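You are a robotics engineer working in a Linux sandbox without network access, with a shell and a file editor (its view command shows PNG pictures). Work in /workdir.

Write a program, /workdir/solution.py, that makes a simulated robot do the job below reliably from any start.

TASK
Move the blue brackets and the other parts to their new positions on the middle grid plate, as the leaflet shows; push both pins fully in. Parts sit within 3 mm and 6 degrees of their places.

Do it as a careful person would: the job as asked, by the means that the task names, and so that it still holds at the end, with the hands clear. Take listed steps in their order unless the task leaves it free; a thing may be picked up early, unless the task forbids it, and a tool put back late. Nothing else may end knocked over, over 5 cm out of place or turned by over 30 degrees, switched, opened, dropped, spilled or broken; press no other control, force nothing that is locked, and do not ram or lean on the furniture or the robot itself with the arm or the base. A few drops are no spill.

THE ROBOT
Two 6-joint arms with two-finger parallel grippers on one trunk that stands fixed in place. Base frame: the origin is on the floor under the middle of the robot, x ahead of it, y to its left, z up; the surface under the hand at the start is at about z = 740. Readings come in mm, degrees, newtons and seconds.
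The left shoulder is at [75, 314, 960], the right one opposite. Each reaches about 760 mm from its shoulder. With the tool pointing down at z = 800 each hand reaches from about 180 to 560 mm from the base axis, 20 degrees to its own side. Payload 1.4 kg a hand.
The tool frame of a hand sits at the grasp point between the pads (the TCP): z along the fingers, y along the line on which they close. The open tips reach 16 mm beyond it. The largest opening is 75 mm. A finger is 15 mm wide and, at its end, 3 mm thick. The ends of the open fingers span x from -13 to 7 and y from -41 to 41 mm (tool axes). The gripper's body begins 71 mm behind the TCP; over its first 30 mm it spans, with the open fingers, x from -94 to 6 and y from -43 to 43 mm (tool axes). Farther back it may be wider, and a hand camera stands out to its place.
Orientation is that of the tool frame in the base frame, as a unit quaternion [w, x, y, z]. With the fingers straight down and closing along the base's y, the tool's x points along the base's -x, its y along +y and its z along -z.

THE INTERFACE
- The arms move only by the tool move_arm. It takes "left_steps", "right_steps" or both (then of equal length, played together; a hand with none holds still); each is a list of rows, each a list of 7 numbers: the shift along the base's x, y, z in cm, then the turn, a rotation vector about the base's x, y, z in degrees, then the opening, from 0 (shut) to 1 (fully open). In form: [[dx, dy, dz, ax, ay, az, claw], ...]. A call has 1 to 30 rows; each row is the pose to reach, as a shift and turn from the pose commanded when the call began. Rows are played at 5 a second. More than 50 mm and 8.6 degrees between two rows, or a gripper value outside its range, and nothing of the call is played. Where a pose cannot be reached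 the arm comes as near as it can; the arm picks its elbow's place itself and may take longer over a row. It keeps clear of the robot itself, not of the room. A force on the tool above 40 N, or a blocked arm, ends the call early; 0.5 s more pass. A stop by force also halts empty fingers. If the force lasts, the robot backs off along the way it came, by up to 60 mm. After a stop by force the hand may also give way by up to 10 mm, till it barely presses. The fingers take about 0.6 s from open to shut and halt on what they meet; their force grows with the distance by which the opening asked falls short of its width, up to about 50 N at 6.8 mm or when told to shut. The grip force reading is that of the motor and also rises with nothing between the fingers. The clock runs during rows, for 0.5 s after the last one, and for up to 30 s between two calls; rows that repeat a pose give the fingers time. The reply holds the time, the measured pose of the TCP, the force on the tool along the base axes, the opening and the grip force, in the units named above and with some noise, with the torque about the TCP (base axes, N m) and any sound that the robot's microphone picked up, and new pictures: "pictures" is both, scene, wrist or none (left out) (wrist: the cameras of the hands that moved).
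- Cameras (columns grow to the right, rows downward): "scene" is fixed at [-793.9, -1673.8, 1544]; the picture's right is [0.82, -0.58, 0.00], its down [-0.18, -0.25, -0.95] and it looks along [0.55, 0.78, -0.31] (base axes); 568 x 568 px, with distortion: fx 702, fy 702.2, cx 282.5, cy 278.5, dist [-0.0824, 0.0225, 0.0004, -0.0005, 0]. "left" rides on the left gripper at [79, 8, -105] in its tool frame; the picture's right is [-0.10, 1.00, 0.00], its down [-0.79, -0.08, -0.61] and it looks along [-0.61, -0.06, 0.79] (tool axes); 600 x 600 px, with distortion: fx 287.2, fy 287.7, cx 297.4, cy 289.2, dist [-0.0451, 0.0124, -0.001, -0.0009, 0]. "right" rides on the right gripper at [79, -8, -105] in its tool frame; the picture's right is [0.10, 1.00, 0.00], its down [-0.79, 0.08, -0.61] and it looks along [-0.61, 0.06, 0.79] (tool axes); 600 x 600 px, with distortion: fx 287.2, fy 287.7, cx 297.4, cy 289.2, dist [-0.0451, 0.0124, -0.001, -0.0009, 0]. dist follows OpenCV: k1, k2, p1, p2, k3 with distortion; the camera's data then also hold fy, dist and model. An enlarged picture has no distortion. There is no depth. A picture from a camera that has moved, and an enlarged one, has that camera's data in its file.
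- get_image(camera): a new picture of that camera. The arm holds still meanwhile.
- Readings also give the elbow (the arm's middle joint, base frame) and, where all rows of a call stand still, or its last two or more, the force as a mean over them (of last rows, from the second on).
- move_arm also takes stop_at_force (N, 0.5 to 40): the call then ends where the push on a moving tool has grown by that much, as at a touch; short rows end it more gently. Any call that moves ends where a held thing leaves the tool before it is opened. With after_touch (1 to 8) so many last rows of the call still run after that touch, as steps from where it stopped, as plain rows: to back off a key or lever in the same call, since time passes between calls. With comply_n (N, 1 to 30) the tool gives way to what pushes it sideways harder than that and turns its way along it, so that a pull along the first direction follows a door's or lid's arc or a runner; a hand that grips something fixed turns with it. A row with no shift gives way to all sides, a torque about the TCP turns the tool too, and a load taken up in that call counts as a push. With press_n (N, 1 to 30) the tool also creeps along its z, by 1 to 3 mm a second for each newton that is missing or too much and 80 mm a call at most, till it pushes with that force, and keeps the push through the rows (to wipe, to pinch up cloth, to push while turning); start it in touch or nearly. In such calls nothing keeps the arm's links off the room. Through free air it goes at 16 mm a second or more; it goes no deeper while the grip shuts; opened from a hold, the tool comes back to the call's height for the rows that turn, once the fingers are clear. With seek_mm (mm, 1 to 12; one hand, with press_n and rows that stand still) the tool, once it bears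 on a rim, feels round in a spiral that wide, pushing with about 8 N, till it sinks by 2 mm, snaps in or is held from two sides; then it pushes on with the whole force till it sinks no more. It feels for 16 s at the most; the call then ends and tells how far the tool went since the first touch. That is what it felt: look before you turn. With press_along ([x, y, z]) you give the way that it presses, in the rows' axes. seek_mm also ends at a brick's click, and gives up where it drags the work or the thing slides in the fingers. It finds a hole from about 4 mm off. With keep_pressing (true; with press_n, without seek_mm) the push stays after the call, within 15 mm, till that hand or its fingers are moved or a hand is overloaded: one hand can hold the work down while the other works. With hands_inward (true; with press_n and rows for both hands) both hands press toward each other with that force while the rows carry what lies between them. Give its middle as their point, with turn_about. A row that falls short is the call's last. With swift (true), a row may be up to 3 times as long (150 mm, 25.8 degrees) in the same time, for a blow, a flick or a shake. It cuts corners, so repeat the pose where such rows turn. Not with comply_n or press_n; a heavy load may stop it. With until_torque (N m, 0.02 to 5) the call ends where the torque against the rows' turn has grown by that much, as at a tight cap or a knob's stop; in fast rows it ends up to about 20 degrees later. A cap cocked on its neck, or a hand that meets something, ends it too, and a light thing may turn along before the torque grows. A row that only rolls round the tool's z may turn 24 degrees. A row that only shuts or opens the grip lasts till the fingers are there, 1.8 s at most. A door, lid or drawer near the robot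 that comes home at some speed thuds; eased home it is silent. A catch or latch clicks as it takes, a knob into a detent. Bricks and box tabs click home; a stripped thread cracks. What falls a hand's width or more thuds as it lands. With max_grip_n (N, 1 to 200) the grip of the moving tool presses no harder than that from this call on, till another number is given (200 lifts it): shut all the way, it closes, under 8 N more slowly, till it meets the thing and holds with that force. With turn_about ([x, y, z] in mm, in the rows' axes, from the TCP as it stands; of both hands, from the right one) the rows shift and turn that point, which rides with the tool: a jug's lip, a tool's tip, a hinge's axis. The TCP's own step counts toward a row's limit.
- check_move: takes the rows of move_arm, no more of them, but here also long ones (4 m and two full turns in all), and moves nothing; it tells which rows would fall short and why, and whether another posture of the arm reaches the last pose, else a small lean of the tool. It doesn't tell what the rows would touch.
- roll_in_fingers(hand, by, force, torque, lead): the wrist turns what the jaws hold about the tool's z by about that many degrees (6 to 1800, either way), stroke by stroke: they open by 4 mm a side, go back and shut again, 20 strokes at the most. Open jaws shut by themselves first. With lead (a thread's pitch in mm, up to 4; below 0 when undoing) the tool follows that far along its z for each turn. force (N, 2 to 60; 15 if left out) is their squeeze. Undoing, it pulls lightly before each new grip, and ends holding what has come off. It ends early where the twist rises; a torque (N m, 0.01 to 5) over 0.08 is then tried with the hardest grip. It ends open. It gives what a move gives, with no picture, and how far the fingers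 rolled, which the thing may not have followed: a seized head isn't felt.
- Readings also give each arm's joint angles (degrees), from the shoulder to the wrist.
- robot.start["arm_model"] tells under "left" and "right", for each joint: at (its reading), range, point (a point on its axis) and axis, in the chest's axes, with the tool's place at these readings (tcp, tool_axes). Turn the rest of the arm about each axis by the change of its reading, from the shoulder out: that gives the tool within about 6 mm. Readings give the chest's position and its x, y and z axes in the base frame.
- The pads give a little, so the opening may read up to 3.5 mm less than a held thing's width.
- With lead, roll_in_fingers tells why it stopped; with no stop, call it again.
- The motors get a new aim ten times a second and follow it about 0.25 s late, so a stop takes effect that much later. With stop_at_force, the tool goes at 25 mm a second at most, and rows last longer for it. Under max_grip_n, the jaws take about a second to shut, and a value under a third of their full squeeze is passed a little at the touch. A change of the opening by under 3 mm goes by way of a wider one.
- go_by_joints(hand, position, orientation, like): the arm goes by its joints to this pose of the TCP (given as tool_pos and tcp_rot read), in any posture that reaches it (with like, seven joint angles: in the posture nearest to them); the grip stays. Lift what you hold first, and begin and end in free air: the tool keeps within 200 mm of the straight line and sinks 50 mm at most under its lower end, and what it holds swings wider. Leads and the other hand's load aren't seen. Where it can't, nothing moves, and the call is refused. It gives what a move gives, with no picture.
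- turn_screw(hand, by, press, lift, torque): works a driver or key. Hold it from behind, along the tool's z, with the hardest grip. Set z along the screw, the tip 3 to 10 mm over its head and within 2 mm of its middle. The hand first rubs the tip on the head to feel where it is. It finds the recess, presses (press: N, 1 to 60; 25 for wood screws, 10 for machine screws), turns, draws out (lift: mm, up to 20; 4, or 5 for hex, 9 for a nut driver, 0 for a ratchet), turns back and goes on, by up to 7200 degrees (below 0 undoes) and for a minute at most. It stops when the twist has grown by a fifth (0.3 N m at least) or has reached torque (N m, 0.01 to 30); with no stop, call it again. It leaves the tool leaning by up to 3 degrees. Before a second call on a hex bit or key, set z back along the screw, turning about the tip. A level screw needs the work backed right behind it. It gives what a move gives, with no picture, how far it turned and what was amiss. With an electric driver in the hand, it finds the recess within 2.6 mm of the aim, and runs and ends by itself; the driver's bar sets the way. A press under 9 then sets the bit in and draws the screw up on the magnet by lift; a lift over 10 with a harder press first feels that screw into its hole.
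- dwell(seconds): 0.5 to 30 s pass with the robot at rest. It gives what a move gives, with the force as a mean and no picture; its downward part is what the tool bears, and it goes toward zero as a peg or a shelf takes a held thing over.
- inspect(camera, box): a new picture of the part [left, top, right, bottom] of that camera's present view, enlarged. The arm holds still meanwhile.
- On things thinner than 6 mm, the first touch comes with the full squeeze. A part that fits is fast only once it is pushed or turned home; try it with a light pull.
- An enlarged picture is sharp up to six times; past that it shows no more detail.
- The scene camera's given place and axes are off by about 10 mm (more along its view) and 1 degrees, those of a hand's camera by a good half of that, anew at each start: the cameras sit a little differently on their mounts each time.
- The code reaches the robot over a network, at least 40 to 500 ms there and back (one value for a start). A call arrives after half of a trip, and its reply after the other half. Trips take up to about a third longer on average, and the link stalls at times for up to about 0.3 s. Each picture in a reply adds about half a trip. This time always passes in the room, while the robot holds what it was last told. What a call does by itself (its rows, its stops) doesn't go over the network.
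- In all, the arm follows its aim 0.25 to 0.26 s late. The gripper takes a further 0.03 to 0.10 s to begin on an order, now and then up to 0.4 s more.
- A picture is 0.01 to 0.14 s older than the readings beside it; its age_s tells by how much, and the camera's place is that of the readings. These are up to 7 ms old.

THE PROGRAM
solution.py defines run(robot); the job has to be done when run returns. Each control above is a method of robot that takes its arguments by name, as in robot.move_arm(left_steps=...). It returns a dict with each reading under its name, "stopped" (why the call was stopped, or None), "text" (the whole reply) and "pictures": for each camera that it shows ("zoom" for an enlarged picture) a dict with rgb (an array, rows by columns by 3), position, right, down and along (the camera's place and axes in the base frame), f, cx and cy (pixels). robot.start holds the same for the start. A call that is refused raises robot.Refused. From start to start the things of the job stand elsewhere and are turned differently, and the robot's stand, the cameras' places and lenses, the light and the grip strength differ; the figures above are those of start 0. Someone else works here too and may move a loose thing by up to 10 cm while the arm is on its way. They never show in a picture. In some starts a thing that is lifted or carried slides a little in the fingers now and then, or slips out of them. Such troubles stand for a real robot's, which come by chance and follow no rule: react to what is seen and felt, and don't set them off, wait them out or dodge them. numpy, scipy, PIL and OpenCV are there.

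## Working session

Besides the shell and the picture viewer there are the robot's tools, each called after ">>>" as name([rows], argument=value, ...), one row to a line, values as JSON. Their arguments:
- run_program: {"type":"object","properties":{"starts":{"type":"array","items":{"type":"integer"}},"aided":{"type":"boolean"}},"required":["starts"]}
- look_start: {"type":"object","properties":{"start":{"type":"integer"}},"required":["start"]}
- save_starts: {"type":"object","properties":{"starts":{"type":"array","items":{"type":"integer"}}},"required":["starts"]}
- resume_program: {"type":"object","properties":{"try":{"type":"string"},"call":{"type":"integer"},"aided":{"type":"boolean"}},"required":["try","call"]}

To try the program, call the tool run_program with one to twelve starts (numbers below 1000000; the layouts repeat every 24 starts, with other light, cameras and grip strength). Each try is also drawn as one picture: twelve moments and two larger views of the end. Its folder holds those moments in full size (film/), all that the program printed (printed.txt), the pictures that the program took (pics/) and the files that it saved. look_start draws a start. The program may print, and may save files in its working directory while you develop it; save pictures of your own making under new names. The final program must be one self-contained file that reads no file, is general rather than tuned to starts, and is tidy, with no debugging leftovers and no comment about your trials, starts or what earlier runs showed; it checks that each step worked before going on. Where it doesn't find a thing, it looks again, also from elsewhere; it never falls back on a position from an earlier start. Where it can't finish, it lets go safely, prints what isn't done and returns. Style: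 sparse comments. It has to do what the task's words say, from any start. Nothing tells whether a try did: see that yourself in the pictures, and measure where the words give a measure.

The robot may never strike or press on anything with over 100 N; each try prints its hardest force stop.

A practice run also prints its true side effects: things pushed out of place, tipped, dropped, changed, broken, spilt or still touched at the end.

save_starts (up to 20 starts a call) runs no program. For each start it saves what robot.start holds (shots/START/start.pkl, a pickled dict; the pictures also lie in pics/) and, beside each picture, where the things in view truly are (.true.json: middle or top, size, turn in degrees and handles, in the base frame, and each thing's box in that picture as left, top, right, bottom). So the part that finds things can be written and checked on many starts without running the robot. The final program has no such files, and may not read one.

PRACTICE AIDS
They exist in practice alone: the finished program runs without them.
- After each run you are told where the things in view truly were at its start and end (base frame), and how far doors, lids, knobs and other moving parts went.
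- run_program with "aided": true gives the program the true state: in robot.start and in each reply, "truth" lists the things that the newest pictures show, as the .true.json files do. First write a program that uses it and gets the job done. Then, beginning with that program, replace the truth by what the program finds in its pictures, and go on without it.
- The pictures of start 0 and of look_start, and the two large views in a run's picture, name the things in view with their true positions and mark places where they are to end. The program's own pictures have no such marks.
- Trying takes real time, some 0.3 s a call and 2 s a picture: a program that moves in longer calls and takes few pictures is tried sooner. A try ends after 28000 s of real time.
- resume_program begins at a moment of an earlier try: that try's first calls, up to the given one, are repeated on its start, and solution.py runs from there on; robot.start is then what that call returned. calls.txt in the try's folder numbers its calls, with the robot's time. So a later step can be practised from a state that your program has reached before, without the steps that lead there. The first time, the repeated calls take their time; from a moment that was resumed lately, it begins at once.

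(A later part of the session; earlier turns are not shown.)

```bash
cd /workdir && cat src/c_view.py src/d_fit.py src/e_models.py; cat devtail.py lg.sh
```

```text
# ---------------------------------------------------------------- pictures

class View:
    """One picture with its lens, and the pose from which it is believed to be taken."""

    def __init__(self, picture):
        self.rgb = np.asarray(picture["rgb"], np.float32)
        self.smooth = cv2.GaussianBlur(self.rgb, (0, 0), 0.6)
        self.f = np.array([picture["f"], picture.get("fy", picture["f"])], float)
        self.c = np.array([picture["cx"], picture["cy"]], float)
        self.dist = np.array(picture.get("dist", np.zeros(5)), float)
        axes = np.array([picture["right"], picture["down"], picture["along"]], float).T
        self.read = pose(picture["position"])
        self.read[:3, :3] = Rotation.from_matrix(axes).as_matrix()
        self.T = self.read

    @cached_property
    def edge_distance(self):
        """For each of eight edge directions, how far every pixel is from such an edge."""
        lifted = cv2.GaussianBlur(np.sqrt(self.rgb + 6) * 160, (0, 0), 1.0)
        gx, gy = cv2.Sobel(lifted, -1, 1, 0), cv2.Sobel(lifted, -1, 0, 1)
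        best = np.hypot(gx, gy).argmax(2)[..., None]
        gx, gy = (np.take_along_axis(g, best, 2)[..., 0] for g in (gx, gy))
        edges = cv2.Canny(gx.astype(np.int16), gy.astype(np.int16), 130, 230, L2gradient=True) > 0
        angle = np.arctan2(gy, gx) * 8 / np.pi
        return np.stack([cv2.distanceTransform(np.uint8(~edges | (np.abs((angle - k + 4) % 8 - 4) > 1.1)),
                                               cv2.DIST_L2, 3) for k in range(8)])

    @property
    def eye(self):
        return self.T[:3, 3]

    def project(self, P):
        X = (P - self.eye) @ self.T[:3, :3]
        z = np.maximum(X[..., 2], 1e-3)
        x, y = np.clip(X[..., 0] / z, -2, 2), np.clip(X[..., 1] / z, -2, 2)
        k1, k2, p1, p2, k3 = self.dist
        r = x * x + y * y
        g = 1 + r * (k1 + r * (k2 + r * k3))
        return np.stack([x * g + 2 * p1 * x * y + p2 * (r + 2 * x * x),
                         y * g + p1 * (r + 2 * y * y) + 2 * p2 * x * y], -1) * self.f + self.c

    def inside(self, uv, margin=3):
        size = np.array(self.rgb.shape[1::-1])
        return ((uv > margin) & (uv < size - 1 - margin)).all(-1)

    def rays(self, uv):
        K = np.array([[self.f[0], 0, self.c[0]], [0, self.f[1], self.c[1]], [0, 0, 1]])
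        xy = cv2.undistortPoints(np.array(uv, float).reshape(-1, 1, 2), K, self.dist).reshape(-1, 2)
        return unit(np.c_[xy, np.ones(len(xy))] @ self.T[:3, :3].T)

    def on_level(self, uv, z):
        rays = self.rays(uv)
        return self.eye + rays * ((z - self.eye[2]) / np.minimum(rays[:, 2], -0.02))[:, None]

    def sample(self, uv, image=None):
        uv = uv.astype(np.float32)
        return cv2.remap(self.smooth if image is None else image, uv[..., 0], uv[..., 1],
                         cv2.INTER_LINEAR, borderMode=cv2.BORDER_REPLICATE)


# ---------------------------------------------------------------- fitting outlines to edges

class Thing:
    """A model (solids and rings) at a pose; grow widens what it is taken to hide."""

    def __init__(self, name, model, T, grow=0.0):
        self.name, self.model, self.T, self.grow = name, model, T, grow
        self.solids = [piece for piece in model if isinstance(piece, Solid)]

    @cached_property
    def radius(self):
        return max(norm(solid.points).max() for solid in self.solids)

    def at(self, T):
        return Thing(self.name, self.model, T, self.grow)

    def hides(self, eye, P, grow):
        back = inv(self.T)
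        eye, P = apply(back, eye), apply(back, P)
        sight = unit(P - eye)
        hidden = np.zeros(len(P), bool)
        for solid in self.solids:
            near = norm(np.cross(solid.centre - eye, sight)) < solid.radius + 2 * grow
            if near.any():
                hidden[near] |= solid.blocks(eye, P[near], grow)
        return hidden

    def depth(self, P, within=15.0):
        P = apply(inv(self.T), P)
        depth = np.full(len(P), float(within))
        for solid in self.solids:
            near = norm(P - solid.centre) < solid.radius + within
            if near.any():
                depth[near] = np.minimum(depth[near], solid.depth(P[near]))
        return depth


class Outline:
    """The visible edge points of some things, and how a nudge about pivot moves them."""

    def __init__(self, view, things, others, pivot, step):
        rows = [np.zeros((0, 10))]
        for thing in things:
            eye = apply(inv(thing.T), view.eye)
            for piece in thing.model:
                if piece.drawn:
                    P, N, lit = piece.outline(eye, max(step * norm(piece.centre - eye) / view.f[0], 0.5))
                    rows.append(np.c_[apply(thing.T, P), N @ thing.T[:3, :3].T, apply(thing.T, lit),
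                                      np.full(len(P), piece.tone)])
        rows = np.vstack(rows)
        keep = view.inside(view.project(rows[:, :3]), 5) & ((rows[:, :3] - view.eye) @ view.T[:3, 2] > 25)
        for thing, grow in [(t, 0.0) for t in things] + [(t, t.grow) for t in others]:
            keep[keep] = ~thing.hides(view.eye, rows[keep, 6:9], grow)
        self.P, N, self.tone = rows[keep, :3], rows[keep, 3:6], rows[keep, 9]
        self.uv = view.project(self.P)
        by_shift = np.stack([view.project(self.P + 0.1 * e) - self.uv for e in np.eye(3)], -1) / 0.1
        self.motion = np.concatenate([by_shift, np.radians(np.cross((self.P - pivot)[:, None], by_shift))], -1)
        along = unit(np.einsum("nij,nj->ni", by_shift, np.cross(N, self.P - view.eye)))
        across = along[:, ::-1] * (1, -1)
        scale = np.einsum("ni,nij,nj->n", across, by_shift, N)
        self.normal, self.scale = across * np.sign(scale)[:, None], np.abs(scale)
        self.J = np.einsum("ni,nij->nj", self.normal, self.motion)

    def search(self, view, cov, centre):
        """Beam search for the nudge that lays the points on edges of their direction."""
        pick = np.linspace(0, len(self.uv) - 1, min(len(self.uv), 220)).astype(int)
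        L = np.linalg.cholesky(cov + 1e-9 * np.eye(6))
        A = (self.motion[pick] @ L).reshape(-1, 6)
        _, reach, axes = np.linalg.svd(A, full_matrices=False)
        reach, L, A = reach / np.sqrt(len(pick)), L @ axes.T, (A @ axes.T).astype(np.float32)
        uv = (self.uv[pick] + self.motion[pick] @ centre).astype(np.float32)
        bins = np.round(np.arctan2(self.normal[pick, 1], self.normal[pick, 0]) * 8 / np.pi).astype(int) % 8
        distance = view.edge_distance
        rng = np.random.default_rng(0)
        tolerance = np.clip(reach[0] / 5, 1.5, 7)
        z = 1.3 * rng.standard_normal((5000 if reach[0] > 10 else 1500, 6))
        while True:
            at = uv + (z.astype(np.float32) @ A.T).reshape(len(z), -1, 2) + 0.5
            d = distance[bins, at[..., 1].astype(int).clip(0, distance.shape[1] - 1),
                         at[..., 0].astype(int).clip(0, distance.shape[2] - 1)]
            score = (1 / (1 + (d / tolerance) ** 2)).mean(1) - 0.004 * (z ** 2).sum(1)
            if tolerance < 1.2:
                return centre + L @ z[score.argmax()]
            best = z[np.argsort(-score)[:40]]
            jitter = np.minimum(0.6 * tolerance / np.maximum(reach, 1e-6), 0.6)
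            z = np.vstack([best, (best + jitter * rng.standard_normal((45, *best.shape))).reshape(-1, 6)])
            tolerance *= 0.72

    def measure(self, view, span):
        """Offset of the best edge along each normal in pixels, and its weight."""
        s = np.arange(-span - 1, span + 1.01, 0.5)
        line = self.uv[:, None] + s[:, None] * self.normal[:, None]
        side = 0.8 * self.normal[:, None, ::-1] * (1, -1)
        profile = (view.sample(line - side) + view.sample(line) + view.sample(line + side)) / 3
        change = profile[:, 2:] - profile[:, :-2]
        strength = norm(change) * (self.tone[:, None] * change.sum(2) <= 0)
        a, b, c = strength[:, :-2], strength[:, 1:-1], strength[:, 2:]
        merit = b * ((b >= a) & (b > c)) * np.exp(-0.5 * (s[2:-2] / (0.7 * span)) ** 2)
        n, k = np.arange(len(merit)), merit.argmax(1)
        a, b, c = a[n, k], b[n, k], c[n, k]
        offset = s[2:-2][k] + 0.25 * (a - c) / np.minimum(a - 2 * b + c, -1e-6) * (merit[n, k] > 0)
        contrast = b / np.sqrt(profile.mean((1, 2)) + 6) * (merit[n, k] > 0)
        return offset, np.clip((contrast - 0.3) / 0.9, 0, 1)


class Fit:
    """Moves things as one body, within cov about pivot, till their outlines lie on edges."""

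    def __init__(self, view, things, others, pivot, cov, step=5.0):
        self.move, self.support, self.info = np.eye(4), 0.0, np.zeros((6, 6))
        self.cov, self.nudge, d = cov, np.zeros(6), np.zeros(6)
        prior, frame = np.linalg.inv(cov + 1e-9 * np.eye(6)), pose(pivot)
        left = cov
        for span in (None, None, 3.0, 2.0, 2.0):
            moved = [t.at(self.move @ t.T) for t in things]
            outline = Outline(view, moved, others, pivot + d[:3], step)
            self.count = len(outline.uv)
            if self.count < 12:
                self.move, self.support = np.eye(4), 0.0
                return
            if span is None:
                if np.einsum("ni,ij,nj->n", outline.J, left, outline.J).mean() < 1.5:
                    continue
                change, left = outline.search(view, left, np.zeros(6)), cov / 25
            else:
                offset, weight = outline.measure(view, span)
                sigma = np.hypot(0.3, 0.2 * outline.scale)
                change = np.zeros(6)
                for _ in range(5):
                    miss = (offset - outline.J @ change) / sigma
                    w = weight / sigma ** 2 / (1 + (miss / span) ** 2) ** 2 * min(1, (25 / self.count) ** 0.7)
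                    self.info = outline.J.T * w @ outline.J
                    change = np.linalg.solve(self.info + prior, outline.J.T @ (w * offset) - prior @ d)
                self.support = ((weight > 0) & (np.abs(miss) < 2.8)).mean()
            d = gap(nudge(nudge(frame, d), change), frame)
            self.move = nudge(frame, d) @ inv(frame)
        self.nudge, self.cov = d, np.linalg.inv(self.info + prior)


# ---------------------------------------------------------------- the kit (origin at the seat, x along the part)

def grid(nx, ny):
    return box(np.arange(nx) - (nx - 1) / 2, np.arange(ny) - (ny - 1) / 2, [0]) * PITCH


def peg(x):
    return Solid(lathe((4, 0), (4, -7), (2.6, -10), n=12) + (x, 0, 0))


def plate_model(nx, ny):
    return [Solid(slab(nx * PITCH - 0.2, ny * PITCH - 0.2, -20, 0, 4, 0.8)),
            *(Ring(p, 4.2, -1, 1.2) for p in grid(nx, ny))]


def riser_model():
    return [Solid(slab(74, 28, 0, 20, 2)), peg(-25), peg(25), *(Ring((x, 0, 20), 4.1, -1, 1.2) for x in (-25, 25))]


def bracket_model():
    profile = np.vstack([[(-17, 7), (17, 7)], arc(14, 13, 5, 175) + (0, EYE)])
    lugs = [Solid(bevel(profile, y, y + 7, 0.5)[:, [0, 2, 1]]) for y in (-14, 7)]
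    return [Solid(slab(70, 28, 0, 9, 2)), *lugs, peg(-25), peg(25), *(Ring((x, 0, 9.2), 4, 1) for x in (-25, 25))]


def pillar_model():
    return [Solid(lathe((9.4, 0), (10, 0.6), (10, 17.6), (9.4, 18.2), n=28)),
            Solid(lathe((3, 17), (3, 24.5), (1.5, 27), n=12)), peg(0)]


def link_model():
    return [Solid(slab(180, 26, -6, 6, 4)[:, [0, 2, 1]] + (0, 0, 13)),
            *(Ring((x, 6 * side, 13), 7, 0, 1.2, (0, side, 0)) for x in (-36, -12, 12, 36) for side in (-1, 1))]


def strip_model():
    return [Solid(slab(130, 50, 0, 6, 3, 0.4)), *(Ring((x, 0, 6), 3.6, 0, 1) for x in (-50, 50))]


def pin_model():
    """Its origin is under the head, and x runs to the tip."""
    return [Solid(lathe((7.3, -16), (8, -15.3), (8, -0.5), (7.5, 0))[:, [2, 0, 1]]),
            Solid(lathe((4, -1), (4, 31), (1.8, 38), n=12)[:, [2, 0, 1]])]


def cradle_model():
    """The room that the cradle may take up to either side of one of its pins."""
    rails = [Solid(box(x, y, (4, top)), drawn=False) for x, top in (((7, 15), 19), ((29, 37), 23))
             for y in ((-69, -4.5), (4.5, 69))]
    return [Solid(box((-16.5, 39.5), (-69, 69), (0, 7)), drawn=False), *rails]


HOLE = Solid(lathe((6.5, 0), (6.5, -0.5), n=10))
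TRUNK = Thing("trunk", [Solid(box((-200, 180), (-455, 455), (-120, 130)), drawn=False)], pose(TABLE * UP))


import pickle, time, traceback
np.set_printoptions(precision=1, suppress=True, linewidth=170)
LOG = []
SHOTS = []
KEPT = []
OPT = dict(only=None, drops={}, shots=True, keep=True)
def log(*a):
    LOG.append(' '.join(str(x) for x in a))
def dump_view(v):
    return dict(rgb=v.rgb.astype(np.uint8), f=v.f, c=v.c, dist=v.dist, T=v.T, cov=v.cov, white=v.white, tool=v.hand.T, hand=v.hand.model[0].points[:, 1].max())
def keep(tag, job, part, T, views):
    if OPT['keep'] and views:
        truth = job.robot.truth
        pickle.dump(dict(tag=tag, part=part.name, T=T, last=part.T, views=[dump_view(v) for v in views], plates=[p.T for p in job.plates], truth=truth,
                         parts={p.name: (p.T, p.seated) for p in job.parts}, rests={k: r.T for k, r in job.rests.items()}), open(f'k{len(KEPT):03d}_{tag}.pkl', 'wb'))
        LOG.append(f'   [kept {len(KEPT)} {tag}]'); KEPT.append(1)
def shot(job, view):
    if not OPT['shots']: return
    im = (255 * (view.rgb / 255) ** .7).astype(np.uint8)
    im = cv2.resize(im, None, fx=1.5, fy=1.5, interpolation=cv2.INTER_CUBIC)
    o = Outline(view, job.plates + job.parts, [view.hand] + [r for k, r in job.rests.items() if k == 'giver'], np.zeros(3), 5)
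    if len(o.uv):
        off, w = o.measure(view, 2.5)
        for p, f, ww in zip(o.uv, off, w):
            q = (p + .5) * 1.5 - .5
            cv2.circle(im, (int(q[0] * 16), int(q[1] * 16)), 10, (0, 255, 0) if ww > 0 and abs(f) < .8 else (255, 0, 255), -1, cv2.LINE_AA, 4)
    im = np.ascontiguousarray(im[::-1, ::-1, ::-1])
    SHOTS.append(1)
    cv2.putText(im, str(len(SHOTS)), (160, 230), 0, 1, (255, 255, 255), 2)
    cv2.imwrite(f's{len(SHOTS):03d}.jpg', im, [1, 88])
    LOG[-1] += f' [shot {len(SHOTS)}]'
def describe(g, T, target):
    tool = T @ g.taking
    to = 'lay down' if target is None else f'MEET {target.taker.hand} w{target.grasp.width} at {apply(target.grasp.holding, PAD)}' if isinstance(target, Meeting) else str(target[:3, 3])
    return f"c{g.cost:.1f} w{g.width} at{apply(g.taking, PAD)} from {T[:3, 3]} z{tool[:3, 2]} tilt{np.degrees(np.arcsin(tool[2, 1])):.0f} to {to}"
def skip(job, goal):
    job.robot.job, job.robot.goal = job, goal
    return OPT['only'] is not None and goal.name not in OPT['only']
class Spy:
    """Logs calls; with OPT['drops'] it lets go of a carried part on purpose, to test the recovery."""
    def __init__(s, robot):
        s.robot, s.start, s.Refused, s.calls, s.truth, s.job, s.goal = robot, robot.start, robot.Refused, [], None, None, None
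        s.rng = np.random.default_rng(int(abs(robot.start['left_tool_pos'][0]) * 10 + abs(robot.start['right_tool_pos'][1]) * 1000) + OPT.get('seed', 0))
    def __getattr__(s, name):
        def call(**kw):
            if name == 'move_arm' and s.job and OPT['drops'].get(s.goal.name, 0) > 0:
                for arm in s.job.arms:
                    rows = kw.get(arm.hand + '_steps')
                    if rows and arm.held and len(rows) > 5 and rows[0][6] == 0 and (norm(np.array(rows[-1][:3])) > 5 or s.rng.random() < .25):
                        OPT['drops'][s.goal.name] -= 1
                        k = int(s.rng.integers(max(2, int(OPT.get('late', 0) * min(len(rows), 23))), min(len(rows), 23)))
                        rows = [list(r) for r in rows[:k]] + [list(rows[k - 1]) for _ in range(7)]
                        for r in rows[k - 1:k + 2]: r[6] = min((arm.width + 9) / 75, 1)
                        r = s.robot.move_arm(**{arm.hand + '_steps': rows}, pictures='none')
                        r = dict(r, stopped='test drop'); s.calls.append((name, kw, r, []))
                        LOG.append(f'   !! call {len(s.calls)} TEST DROP at {r[arm.hand + "_tool_pos"]} w {r[arm.hand + "_gripper_width"]}')
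                        return r
            r = getattr(s.robot, name)(**kw)
            if r.get('truth'): s.truth = r['truth']
            s.calls.append((name, kw, {k: v for k, v in r.items() if k != 'pictures'}, list(r.get('pictures', {}))))
            if r.get('stopped') or 'heard' in r['text'] or 'sound' in r['text'] or 'out of reach' in r['text']:
                LOG.append(f'   !! call {len(s.calls)} ' + str(r.get('stopped'))[:150] + ' | ' + ' '.join(l for l in r['text'].split('\n') if 'heard' in l or 'sound' in l or 'out of reach' in l)[:200])
            return r
        return call
plain_run = run
def run(robot):
    spy = Spy(robot)
    try:
        plain_run(spy)
    except Exception:
        traceback.print_exc(); LOG.append(traceback.format_exc())
    finally:
        open('log.txt', 'w').write('\n'.join(LOG) + '\n')
        pickle.dump(spy.calls, open('calls.pkl', 'wb'))
#!/bin/bash
# lg.sh run [pattern to drop]
grep -v "${2:-   look\|   held\|   off\|guess\|^cal\|^seated\|views\]\|^plate\|at grasp\|pushed}" runs/$1/log.txt | sed 's/  */ /g' | cut -c1-${3:-210}
```

```bash
cd /workdir && ls runs | tail -15; grep -n "^cal" runs/030_start46/log.txt; grep -n "first pin ->" runs/030_start46/log.txt | head -20; n=$(grep -n "first pin ->" runs/030_start46/log.txt | head -1 | cut -d: -f1); sed -n "$((n-2)),$((n+40))p" runs/030_start46/log.txt | sed 's/  */ /g' | cut -c1-200
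```

```text
027_start72
028_start72
029_start89
030_start27
030_start28
030_start30
030_start31
030_start33
030_start34
030_start36
030_start37
030_start40
030_start42
030_start45
030_start46
1:cal left 0.59 [-1.3 -4.7  1.  -0.2  0.4  0.4]
2:cal right 0.91 [-0.6 -3.1  6.   0.2  0.   0.1]
3:cal right 0.95 [-0.  -0.2 -0.1 -0.   0.  -0.1]
7:cal right 0.97 [-0. -0. -0. -0.  0. -0.]
9:cal left 0.8 [ 1.8 -5.1 -4.6  0.2  0.2  0.1]
11:cal left 0.59 [-0.3 -0.1 -0.4  0.   0.2 -0.1]
276:first pin -> first pin left c0.4 w16 at[-12.5   0.    3.2] from [425.6 454.1 761. ] z[ 0.6  0.3 -0.7] tilt3 to [532.3  -9.1 802. ] call 148
295:first pin -> first pin left c0.4 w16 at[-12.5   0.    3.2] from [429.5 452.1 762.4] z[ 0.5  0.6 -0.7] tilt-2 to [532.3  -9.1 802. ] call 161
335:first pin -> first pin left c1.7 w16 at[-12.5   0.    3.8] from [389.9 461.  751.6] z[ 0.4  0.7 -0.6] tilt-1 to [532.3  -9.1 802. ] call 191
354:first pin -> first pin left c0.4 w16 at[-12.5   0.    3.2] from [398.6 465.2 751.6] z[ 0.3  0.5 -0.8] tilt-3 to [532.3  -9.1 802. ] call 205
373:first pin -> first pin left c0.4 w16 at[-12.5   0.    3.2] from [402.7 468.  752.1] z[ 0.3  0.5 -0.8] tilt-9 to [532.3  -9.1 802. ] call 219
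392:first pin -> first pin left c0.4 w16 at[-12.5   0.    3.2] from [408.6 474.4 752. ] z[ 0.4  0.4 -0.8] tilt-13 to [532.3  -9.1 802. ] call 233
431:first pin -> first pin left c5.0 w16 at[-8.7  0.8 -2.8] from [398.1 483.  750.5] z[ 0.3  0.3 -0.9] tilt-13 to [520.3  -9.1 802. ] call 256
450:first pin -> first pin left c0.2 w16 at[-12.5   0.    1.6] from [404.7 492.1 749. ] z[ 0.4 -0.  -0.9] tilt-22 to lay down call 270
469:first pin -> first pin left c0.0 w16 at[-12.5   0.    1.5] from [374.5 506.6 750.9] z[ 0.2 -0.  -1. ] tilt-3 to [520.3  -9.1 802. ] call 282
488:first pin -> first pin left c0.0 w16 at[-12.5   0.    1.5] from [378.3 504.  751.6] z[ 0.2  0.  -1. ] tilt-5 to [520.3  -9.1 802. ] call 296
507:first pin -> first pin left c3.3 w8 at[21.2  0.   2.9] from [393.2 507.7 752.9] z[ 0.3  0.4 -0.9] tilt13 to MEET right w16 at [-12.5  -3.2   0. ] call 308
524:first pin -> first pin left c13.6 w16 at[-9.1 -2.1 -1.8] from [390.7 512.5 752.3] z[ 0.5  0.2 -0.9] tilt9 to [520.3  -9.1 802. ] call 318
 confirm link 300 0.99 [ 0.6 1.5 0.3 -0. -0.6 0.3]
 [kept 22 confirm] [shot 54]
first pin -> first pin left c0.4 w16 at[-12.5 0. 3.2] from [425.6 454.1 761. ] z[ 0.6 0.3 -0.7] tilt3 to [532.3 -9.1 802. ] call 148
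 look left 93 0.97 1 [ 0.8 -0.6 0.2 -0.3 -0.3 -0.1]
 there 88 0.92 [-0.4 -0.1 -0.3 0.3 -0.9 -0. ] [shot 55]
 at grasp [-0.3 -0.5 0.3 -0.1 0.3 0.2] [-1.1 -1.4 1.9]
 shut [ 0. 0.3 0.2 0.1 0. -0.1] [ 0.3 -1.5 1.4] 0.1 for 16
TROUBLE the fingers didn't get hold of the first pin 153
 look left 222 0.91 1 [ 0.4 -0.8 0.3 -0.3 -0.2 0.1]
 look left 37 1.0 1 [ 0.7 -0.7 -0.2 -0.2 -0.2 0. ]
 look left 308 0.86 1 [ 1.7 -0.7 0.7 -0.4 -0.5 0.1]
 [kept 23 study]
 guess [429.5 452.1 762.4] [ 0.3 -0.6 0.7] 242 0.99 449
 guess [440. 467.6 771.7] [ 0.8 -0.6 0. ] 74 0.61 467
 guess [429.9 452.2 761.4] [ 0.7 -0.5 -0.5] 172 0.83 456
 guess [438.5 467. 775.6] [-0.9 0.3 0.2] 56 0.57 466
 guess [429.7 452.1 762.2] [ 0.1 0.4 -0.9] 237 0.97 454
 guess [443.1 465.7 763.7] [-0.1 0.2 1. ] 71 0.62 422
 guess [430.4 446.5 762.4] [ 0.2 0.7 -0.6] 88 0.65 449
 guess [441.8 464.9 771.5] [-0.7 0.8 0.1] 55 0.57 456
 guess [429.3 455.5 754.6] [-0.2 -0.2 1. ] 39 0.56 352 [shot 56]
first pin -> first pin left c0.4 w16 at[-12.5 0. 3.2] from [429.5 452.1 762.4] z[ 0.5 0.6 -0.7] tilt-2 to [532.3 -9.1 802. ] call 161
 look left 50 1.0 1 [ 0.2 -0.7 -0.3 -0.1 0. -0.1]
 there 90 0.99 [-0.6 -0.2 -0.5 0.5 -0.5 0.3] [shot 57]
 at grasp [ 0.9 -0.4 0.1 0. -0.3 0.1] [-0.2 0.6 0.9]
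 shut [ 0.8 -0.4 0.1 0. -0.3 0.1] [ 0.6 -0.5 0.8] 0.1 for 16
TROUBLE the fingers didn't get hold of the first pin 167
 look left 220 0.93 1 [ 0.6 -0.5 0.4 -0.2 -0.2 0. ]
 look left 31 1.0 1 [ 0.7 -0.4 -0.2 -0.1 -0.2 0. ]
 look left 309 0.89 1 [ 1.6 -0. 0.5 -0.2 -0.4 0.1]
 [kept 24 study]
 guess [427.1 448.1 763.7] [-0.3 -0.4 0.9] -60 0.32 461
sightings first pin []
 look left 277 0.94 1 [ 0.3 -0.6 0.4 -0.2 -0.2 0. ]
 look left 66 1.0 1 [ 0.2 -0.5 0.1 -0.1 -0.1 -0. ]
 [kept 25 views]
 flat 0.08 [482.9 225.2 766.5] [ 1. 0. -0.1] [0.1 0. 1. ]
 flat 0.08 [568.9 287.2 766.5] [ 0.6 -0.8 -0.1] [ 0.1 -0.1 1. ]
sightings first pin [(0.3, array([471.9, 225.2, 767.9])), (0.51, array([387.1, 462.1, 767.1])), (0.52, array([391.2, 450.2, 769.4])), (0.6, array([562.2, 295.8, 767.9]))]
 look left 509 0.92 1 [ 0.2 0.4 -0.4 0.2 -0. -0. ]
 look left 480 0.91 1 [ 0.1 -0.6 0.2 0. -0.1 -0. ]
 look left 401 0.96 1 [ 0.3 0.9 -0.6 0.2 -0. 0.1]
 [kept 26 study]
```

```bash
cd /workdir && grep -n " -> .* left \|held\|shut" runs/030_start46/log.txt | sed 's/  */ /g' | cut -c1-170 | head -70; ls runs/030_start46 | head -30; ls runs/030_start46/pics | head; grep -h "^cal" runs/0[12]*/log.txt runs/030*/log.txt | awk '{print $3}' | sort -n | uniq -c | awk '{printf "%s:%s ",$2,$1}'
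```

```text
99:yellow riser -> yellow riser left c1.5 w28 at[-12. 0. 13.8] from [610.8 246.1 760. ] z[ 0.6 0. -0.8] tilt0 to [546.3 -9.1 760. ] call 35
103: shut [ 1.3 1.3 -0.3 0.4 0. 0.6] [-4.7 0.8 2. ] 27.7 for 28
105: held yellow riser 98 0.95 [-0.1 -2.3 -0.4 0.3 0.4 0.1] w 27.7 F [ 0.2 -0.8 -2.7] [shot 6]
107: held yellow riser 133 0.98 [-0.4 -0.4 0.7 -0.2 -0.4 0.4] w 27.7 F [-1. -0.4 0.2] [shot 7]
109: held yellow riser 133 0.98 [-0.1 -0. 0.1 -0.1 -0.1 0.2] w 27.7 F [-0.4 0. 0. ] [shot 8]
112: held yellow riser 133 0.98 [ 0.1 0. -0.1 -0.1 -0. 0.2] w 27.7 F [-4.3 1.4 -0.7] [shot 9]
115: held yellow riser 125 0.95 [ 0.1 0. -0.2 -0. 0.1 0.1] w 27.7 F [-0.3 0.1 0. ] [shot 10]
118: held yellow riser 119 0.99 [ 0. 0. -0. 0. -0. -0.] w 27.7 F [-5.4 1.3 1.6] [shot 11]
127: shut [-1.6 1. 0.8 0.5 0.4 -0.1] [-0.5 -0.6 7.6] 28.9 for 28
129: held red riser 140 0.89 [ 0.9 -0. 3.8 -1.4 -0.4 0.3] w 27.3 F [ 0.3 0. -2.9] [shot 14]
131: held red riser 138 0.88 [-0.3 0.1 0.8 -0.3 0. 0.1] w 27.3 F [-1.4 0. -2. ] [shot 15]
133: held red riser 138 0.91 [-0.5 0. 0.7 -0.1 -0. -0.1] w 27.3 F [-0.1 -0.7 0.1] [shot 16]
135: held red riser 138 0.9 [-0.1 0. 0.2 -0.1 -0.1 -0. ] w 27.3 F [-3.6 -2.7 -0.8] [shot 17]
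138: held red riser 137 0.92 [-0. -0. 0.1 0.1 -0.1 -0. ] w 27.3 F [0. 0.7 1.4] [shot 18]
141: held red riser 138 0.93 [-0. 0. -0.1 0. -0. -0.1] w 27.3 F [-0.9 -0.5 2.7] [shot 19]
146:red riser -> red riser left c0.2 w28 at[ 0. 0. 12.9] from [446.3 -9.2 760. ] z[ 0. -0.3 -0.9] tilt0 to [546.1 140.9 760. ] call 66
150: shut [ 1.5 -1. -1.1 -0.4 -0.3 -0.2] [-0.7 0.4 0.3] 27.3 for 28
152: held red riser 137 0.94 [-1.9 -2.2 -0.8 -0.6 -0.4 -0.2] w 27.3 F [ 1.4 -0.5 -2.9] [shot 22]
154: held red riser 133 0.95 [-0.3 -0.3 0.4 0.5 -0.2 0.1] w 27.3 F [0.6 0.3 0. ] [shot 23]
156: held red riser 134 0.96 [ 0.2 0.2 -0.2 -0.4 0.1 0.1] w 27.3 F [ 5. -0.7 -1.5] [shot 24]
159: held red riser 133 0.95 [ 0.1 0.1 -0.1 -0.1 0. -0. ] w 27.3 F [-4.8 1. -1. ] [shot 25]
162: held red riser 134 0.96 [-0.1 -0.1 0.1 0.1 0. 0. ] w 27.3 F [-0.2 0.3 0.4] [shot 26]
171: shut [ 0.6 0.2 -0.1 0. -0.3 -0.1] [-0.1 -0.3 2.4] 27.6 for 28
173: held first bracket 156 0.91 [ 0.4 -0.1 -0.7 -0.2 0.2 0.3] w 27.6 F [ 0.2 0.2 -2.8] [shot 29]
175: held first bracket 154 0.97 [-0.4 0.2 0.4 0.3 -0.5 -0.1] w 27.6 F [0.7 0.4 1.1] [shot 30]
177: held first bracket 153 0.95 [ 0. -0. 0.1 0.1 0.1 -0. ] w 27.6 F [ 0.6 -0.6 0. ] [shot 31]
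180: held first bracket 153 0.95 [-0. -0. 0.1 0.1 0. 0.1] w 27.6 F [-5.8 -1.5 -0.9] [shot 32]
183: held first bracket 140 0.93 [-0. -0. 0. -0.1 -0.1 0.1] w 27.6 F [-6.1 -1.6 -0.9] [shot 33]
186: held first bracket 119 0.92 [-0. -0. -0. -0.1 -0.2 0.1] w 27.6 F [-6.6 -2.8 0.4] [shot 34]
191:second bracket -> second bracket left c0.4 w28 at[ 0. 0. 15.2] from [485.8 271.1 760. ] z[ 0. -0.4 -0.9] tilt0 to [546.1 140.9 780. ] call 98
195: shut [ 1.2 0. 0.3 -0. -0.1 -0.2] [-2.3 0.1 1.5] 27.8 for 28
197: held second bracket 209 0.96 [ 0.1 -2.2 -0.3 -0.5 -0.3 0.1] w 27.8 F [ 0.9 -0.1 -2.2] [shot 37]
199: held second bracket 212 0.96 [-0.2 -0.2 0.4 0.3 -0.1 -0.1] w 27.8 F [-4.9 1.9 -1.1] [shot 38]
201: held second bracket 210 0.99 [ 0.1 0.1 -0.2 -0. 0.1 0.1] w 27.8 F [0.3 0.1 0.1] [shot 39]
204: held second bracket 213 0.96 [-0.2 -0.1 0.3 0.3 -0.1 -0.1] w 27.8 F [-4.3 1.4 -1.2] [shot 40]
207: held second bracket 217 0.94 [-0. -0. 0.1 0.1 -0. -0. ] w 27.8 F [ 4.9 -0.3 3. ] [shot 41]
216: shut [ 0.8 0.4 -1. -0.1 0.1 0.1] [-0.1 -0.6 1.4] 12.1 for 12
218: held link 125 0.93 [-7.4 -0.4 -1.5 0.8 -6.2 0.6] w 12.1 F [-0.5 0. -2.2] [shot 44]
249:link -> link left c1.3 w12 at[ 0. 0. 17.8] from [479. -10.2 759.9] z[ 0.1 -0.6 -0.8] tilt3 to [546.2 65.9 789. ] call 132
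253: shut [ 0.7 0.3 0.2 -0.1 -0.1 -0.1] [ 1.3 -1.4 0.5] 11.8 for 12
255: held link 177 0.85 [-1.6 -1.1 -1.6 -0. -0.5 -0.5] w 11.8 F [ 0.2 0.3 -2.2] [shot 47]
257: held link 172 0.98 [ 0.4 -0.8 0.7 0.2 0.5 0.5] w 11.8 F [ 0. 0.3 -0.4] [shot 48]
259: held link 170 0.97 [ 0.1 -0.2 0.3 -0.2 0.1 0.3] w 11.8 F [ 1.6 -0.2 -1. ] [shot 49]
262: held link 170 0.97 [-0.1 -0.1 0.2 -0.2 -0. 0.1] w 11.8 F [-4.6 0.3 -1.1] [shot 50]
265: held link 150 0.99 [-0.1 0. 0. -0.2 -0.1 0.1] w 11.8 F [-0.4 -0.1 0.3] [shot 51]
268: held link 128 0.96 [ 0. -0.1 -0. -0.1 0. 0.1] w 11.8 F [ 1.6 0.2 -0.6] [shot 52]
271: held link 116 0.98 [ 0. -0.1 0.1 -0.1 0. 0.1] w 11.8 F [-5.6 1.6 -0.4] [shot 53]
276:first pin -> first pin left c0.4 w16 at[-12.5 0. 3.2] from [425.6 454.1 761. ] z[ 0.6 0.3 -0.7] tilt3 to [532.3 -9.1 802. ] call 148
280: shut [ 0. 0.3 0.2 0.1 0. -0.1] [ 0.3 -1.5 1.4] 0.1 for 16
295:first pin -> first pin left c0.4 w16 at[-12.5 0. 3.2] from [429.5 452.1 762.4] z[ 0.5 0.6 -0.7] tilt-2 to [532.3 -9.1 802. ] call 161
299: shut [ 0.8 -0.4 0.1 0. -0.3 0.1] [ 0.6 -0.5 0.8] 0.1 for 16
335:first pin -> first pin left c1.7 w16 at[-12.5 0. 3.8] from [389.9 461. 751.6] z[ 0.4 0.7 -0.6] tilt-1 to [532.3 -9.1 802. ] call 191
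339: shut [ 1.2 -0.1 0.1 0.1 -0.5 0.2] [-0.6 -0.2 1.2] 0.0 for 16
354:first pin -> first pin left c0.4 w16 at[-12.5 0. 3.2] from [398.6 465.2 751.6] z[ 0.3 0.5 -0.8] tilt-3 to [532.3 -9.1 802. ] call 205
358: shut [ 0.2 0.4 -0.2 0.3 0.1 0.1] [-0.7 1.1 1. ] 0.0 for 16
373:first pin -> first pin left c0.4 w16 at[-12.5 0. 3.2] from [402.7 468. 752.1] z[ 0.3 0.5 -0.8] tilt-9 to [532.3 -9.1 802. ] call 219
377: shut [ 2.5 0.3 0.3 -0. -0.2 -0.3] [-0.3 -0.1 1.5] 0.1 for 16
392:first pin -> first pin left c0.4 w16 at[-12.5 0. 3.2] from [408.6 474.4 752. ] z[ 0.4 0.4 -0.8] tilt-13 to [532.3 -9.1 802. ] call 233
396: shut [ 0.1 -0.6 -0.2 0.1 -0.1 0.3] [-0.7 0. 0. ] 0.0 for 16
431:first pin -> first pin left c5.0 w16 at[-8.7 0.8 -2.8] from [398.1 483. 750.5] z[ 0.3 0.3 -0.9] tilt-13 to [520.3 -9.1 802. ] call 256
435: shut [ 2.4 -0.6 1.3 0.1 -0.5 -0.1] [-0.7 -0.7 0.8] 0.2 for 16
450:first pin -> first pin left c0.2 w16 at[-12.5 0. 1.6] from [404.7 492.1 749. ] z[ 0.4 -0. -0.9] tilt-22 to lay down call 270
454: shut [ 1.6 1.4 0.4 0. -0.8 -0.3] [-1.4 -0.4 1. ] 0.1 for 16
469:first pin -> first pin left c0.0 w16 at[-12.5 0. 1.5] from [374.5 506.6 750.9] z[ 0.2 -0. -1. ] tilt-3 to [520.3 -9.1 802. ] call 282
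473: shut [ 0.9 1. 2.2 0.1 -0.3 0. ] [ 0.2 -0.5 4.3] 0.0 for 16
488:first pin -> first pin left c0.0 w16 at[-12.5 0. 1.5] from [378.3 504. 751.6] z[ 0.2 0. -1. ] tilt-5 to [520.3 -9.1 802. ] call 296
492: shut [-0.6 0.8 0. -0. -0. 0.1] [-1.1 -0.8 0.8] 0.1 for 16
507:first pin -> first pin left c3.3 w8 at[21.2 0. 2.9] from [393.2 507.7 752.9] z[ 0.3 0.4 -0.9] tilt13 to MEET right w16 at [-12.5 -3.2 0. ] call 308
524:first pin -> first pin left c13.6 w16 at[-9.1 -2.1 -1.8] from [390.7 512.5 752.3] z[ 0.5 0.2 -0.9] tilt9 to [520.3 -9.1 802. ] call 318
528: shut [ 0.4 0.1 -0.3 0.4 -0.1 0. ] [ 0.5 -0.5 1. ] 0.0 for 16
calls.pkl
calls.txt
film
film.png
k000_views.pkl
k001_views.pkl
k002_views.pkl
k003_views.pkl
k004_views.pkl
k005_views.pkl
k006_views.pkl
k007_views.pkl
k008_study.pkl
k009_views.pkl
k010_study.pkl
k011_views.pkl
k012_study.pkl
k013_views.pkl
k014_study.pkl
k015_confirm.pkl
k016_confirm.pkl
k017_confirm.pkl
k018_confirm.pkl
k019_confirm.pkl
k020_views.pkl
k021_study.pkl
k022_confirm.pkl
k023_study.pkl
k024_study.pkl
k025_views.pkl
000_left.json
000_left.png
000_right.json
000_right.png
000_scene.json
000_scene.png
002_right.json
002_right.png
004_right.json
004_right.png
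:22 0.59:2 0.62:1 0.8:1 0.81:1 0.85:1 0.86:2 0.87:4 0.88:5 0.89:9 0.9:15 0.91:12 0.92:30 0.93:28 0.94:42 0.95:44 0.96:63 0.97:76 0.98:84 0.99:27 1.0:3 
```

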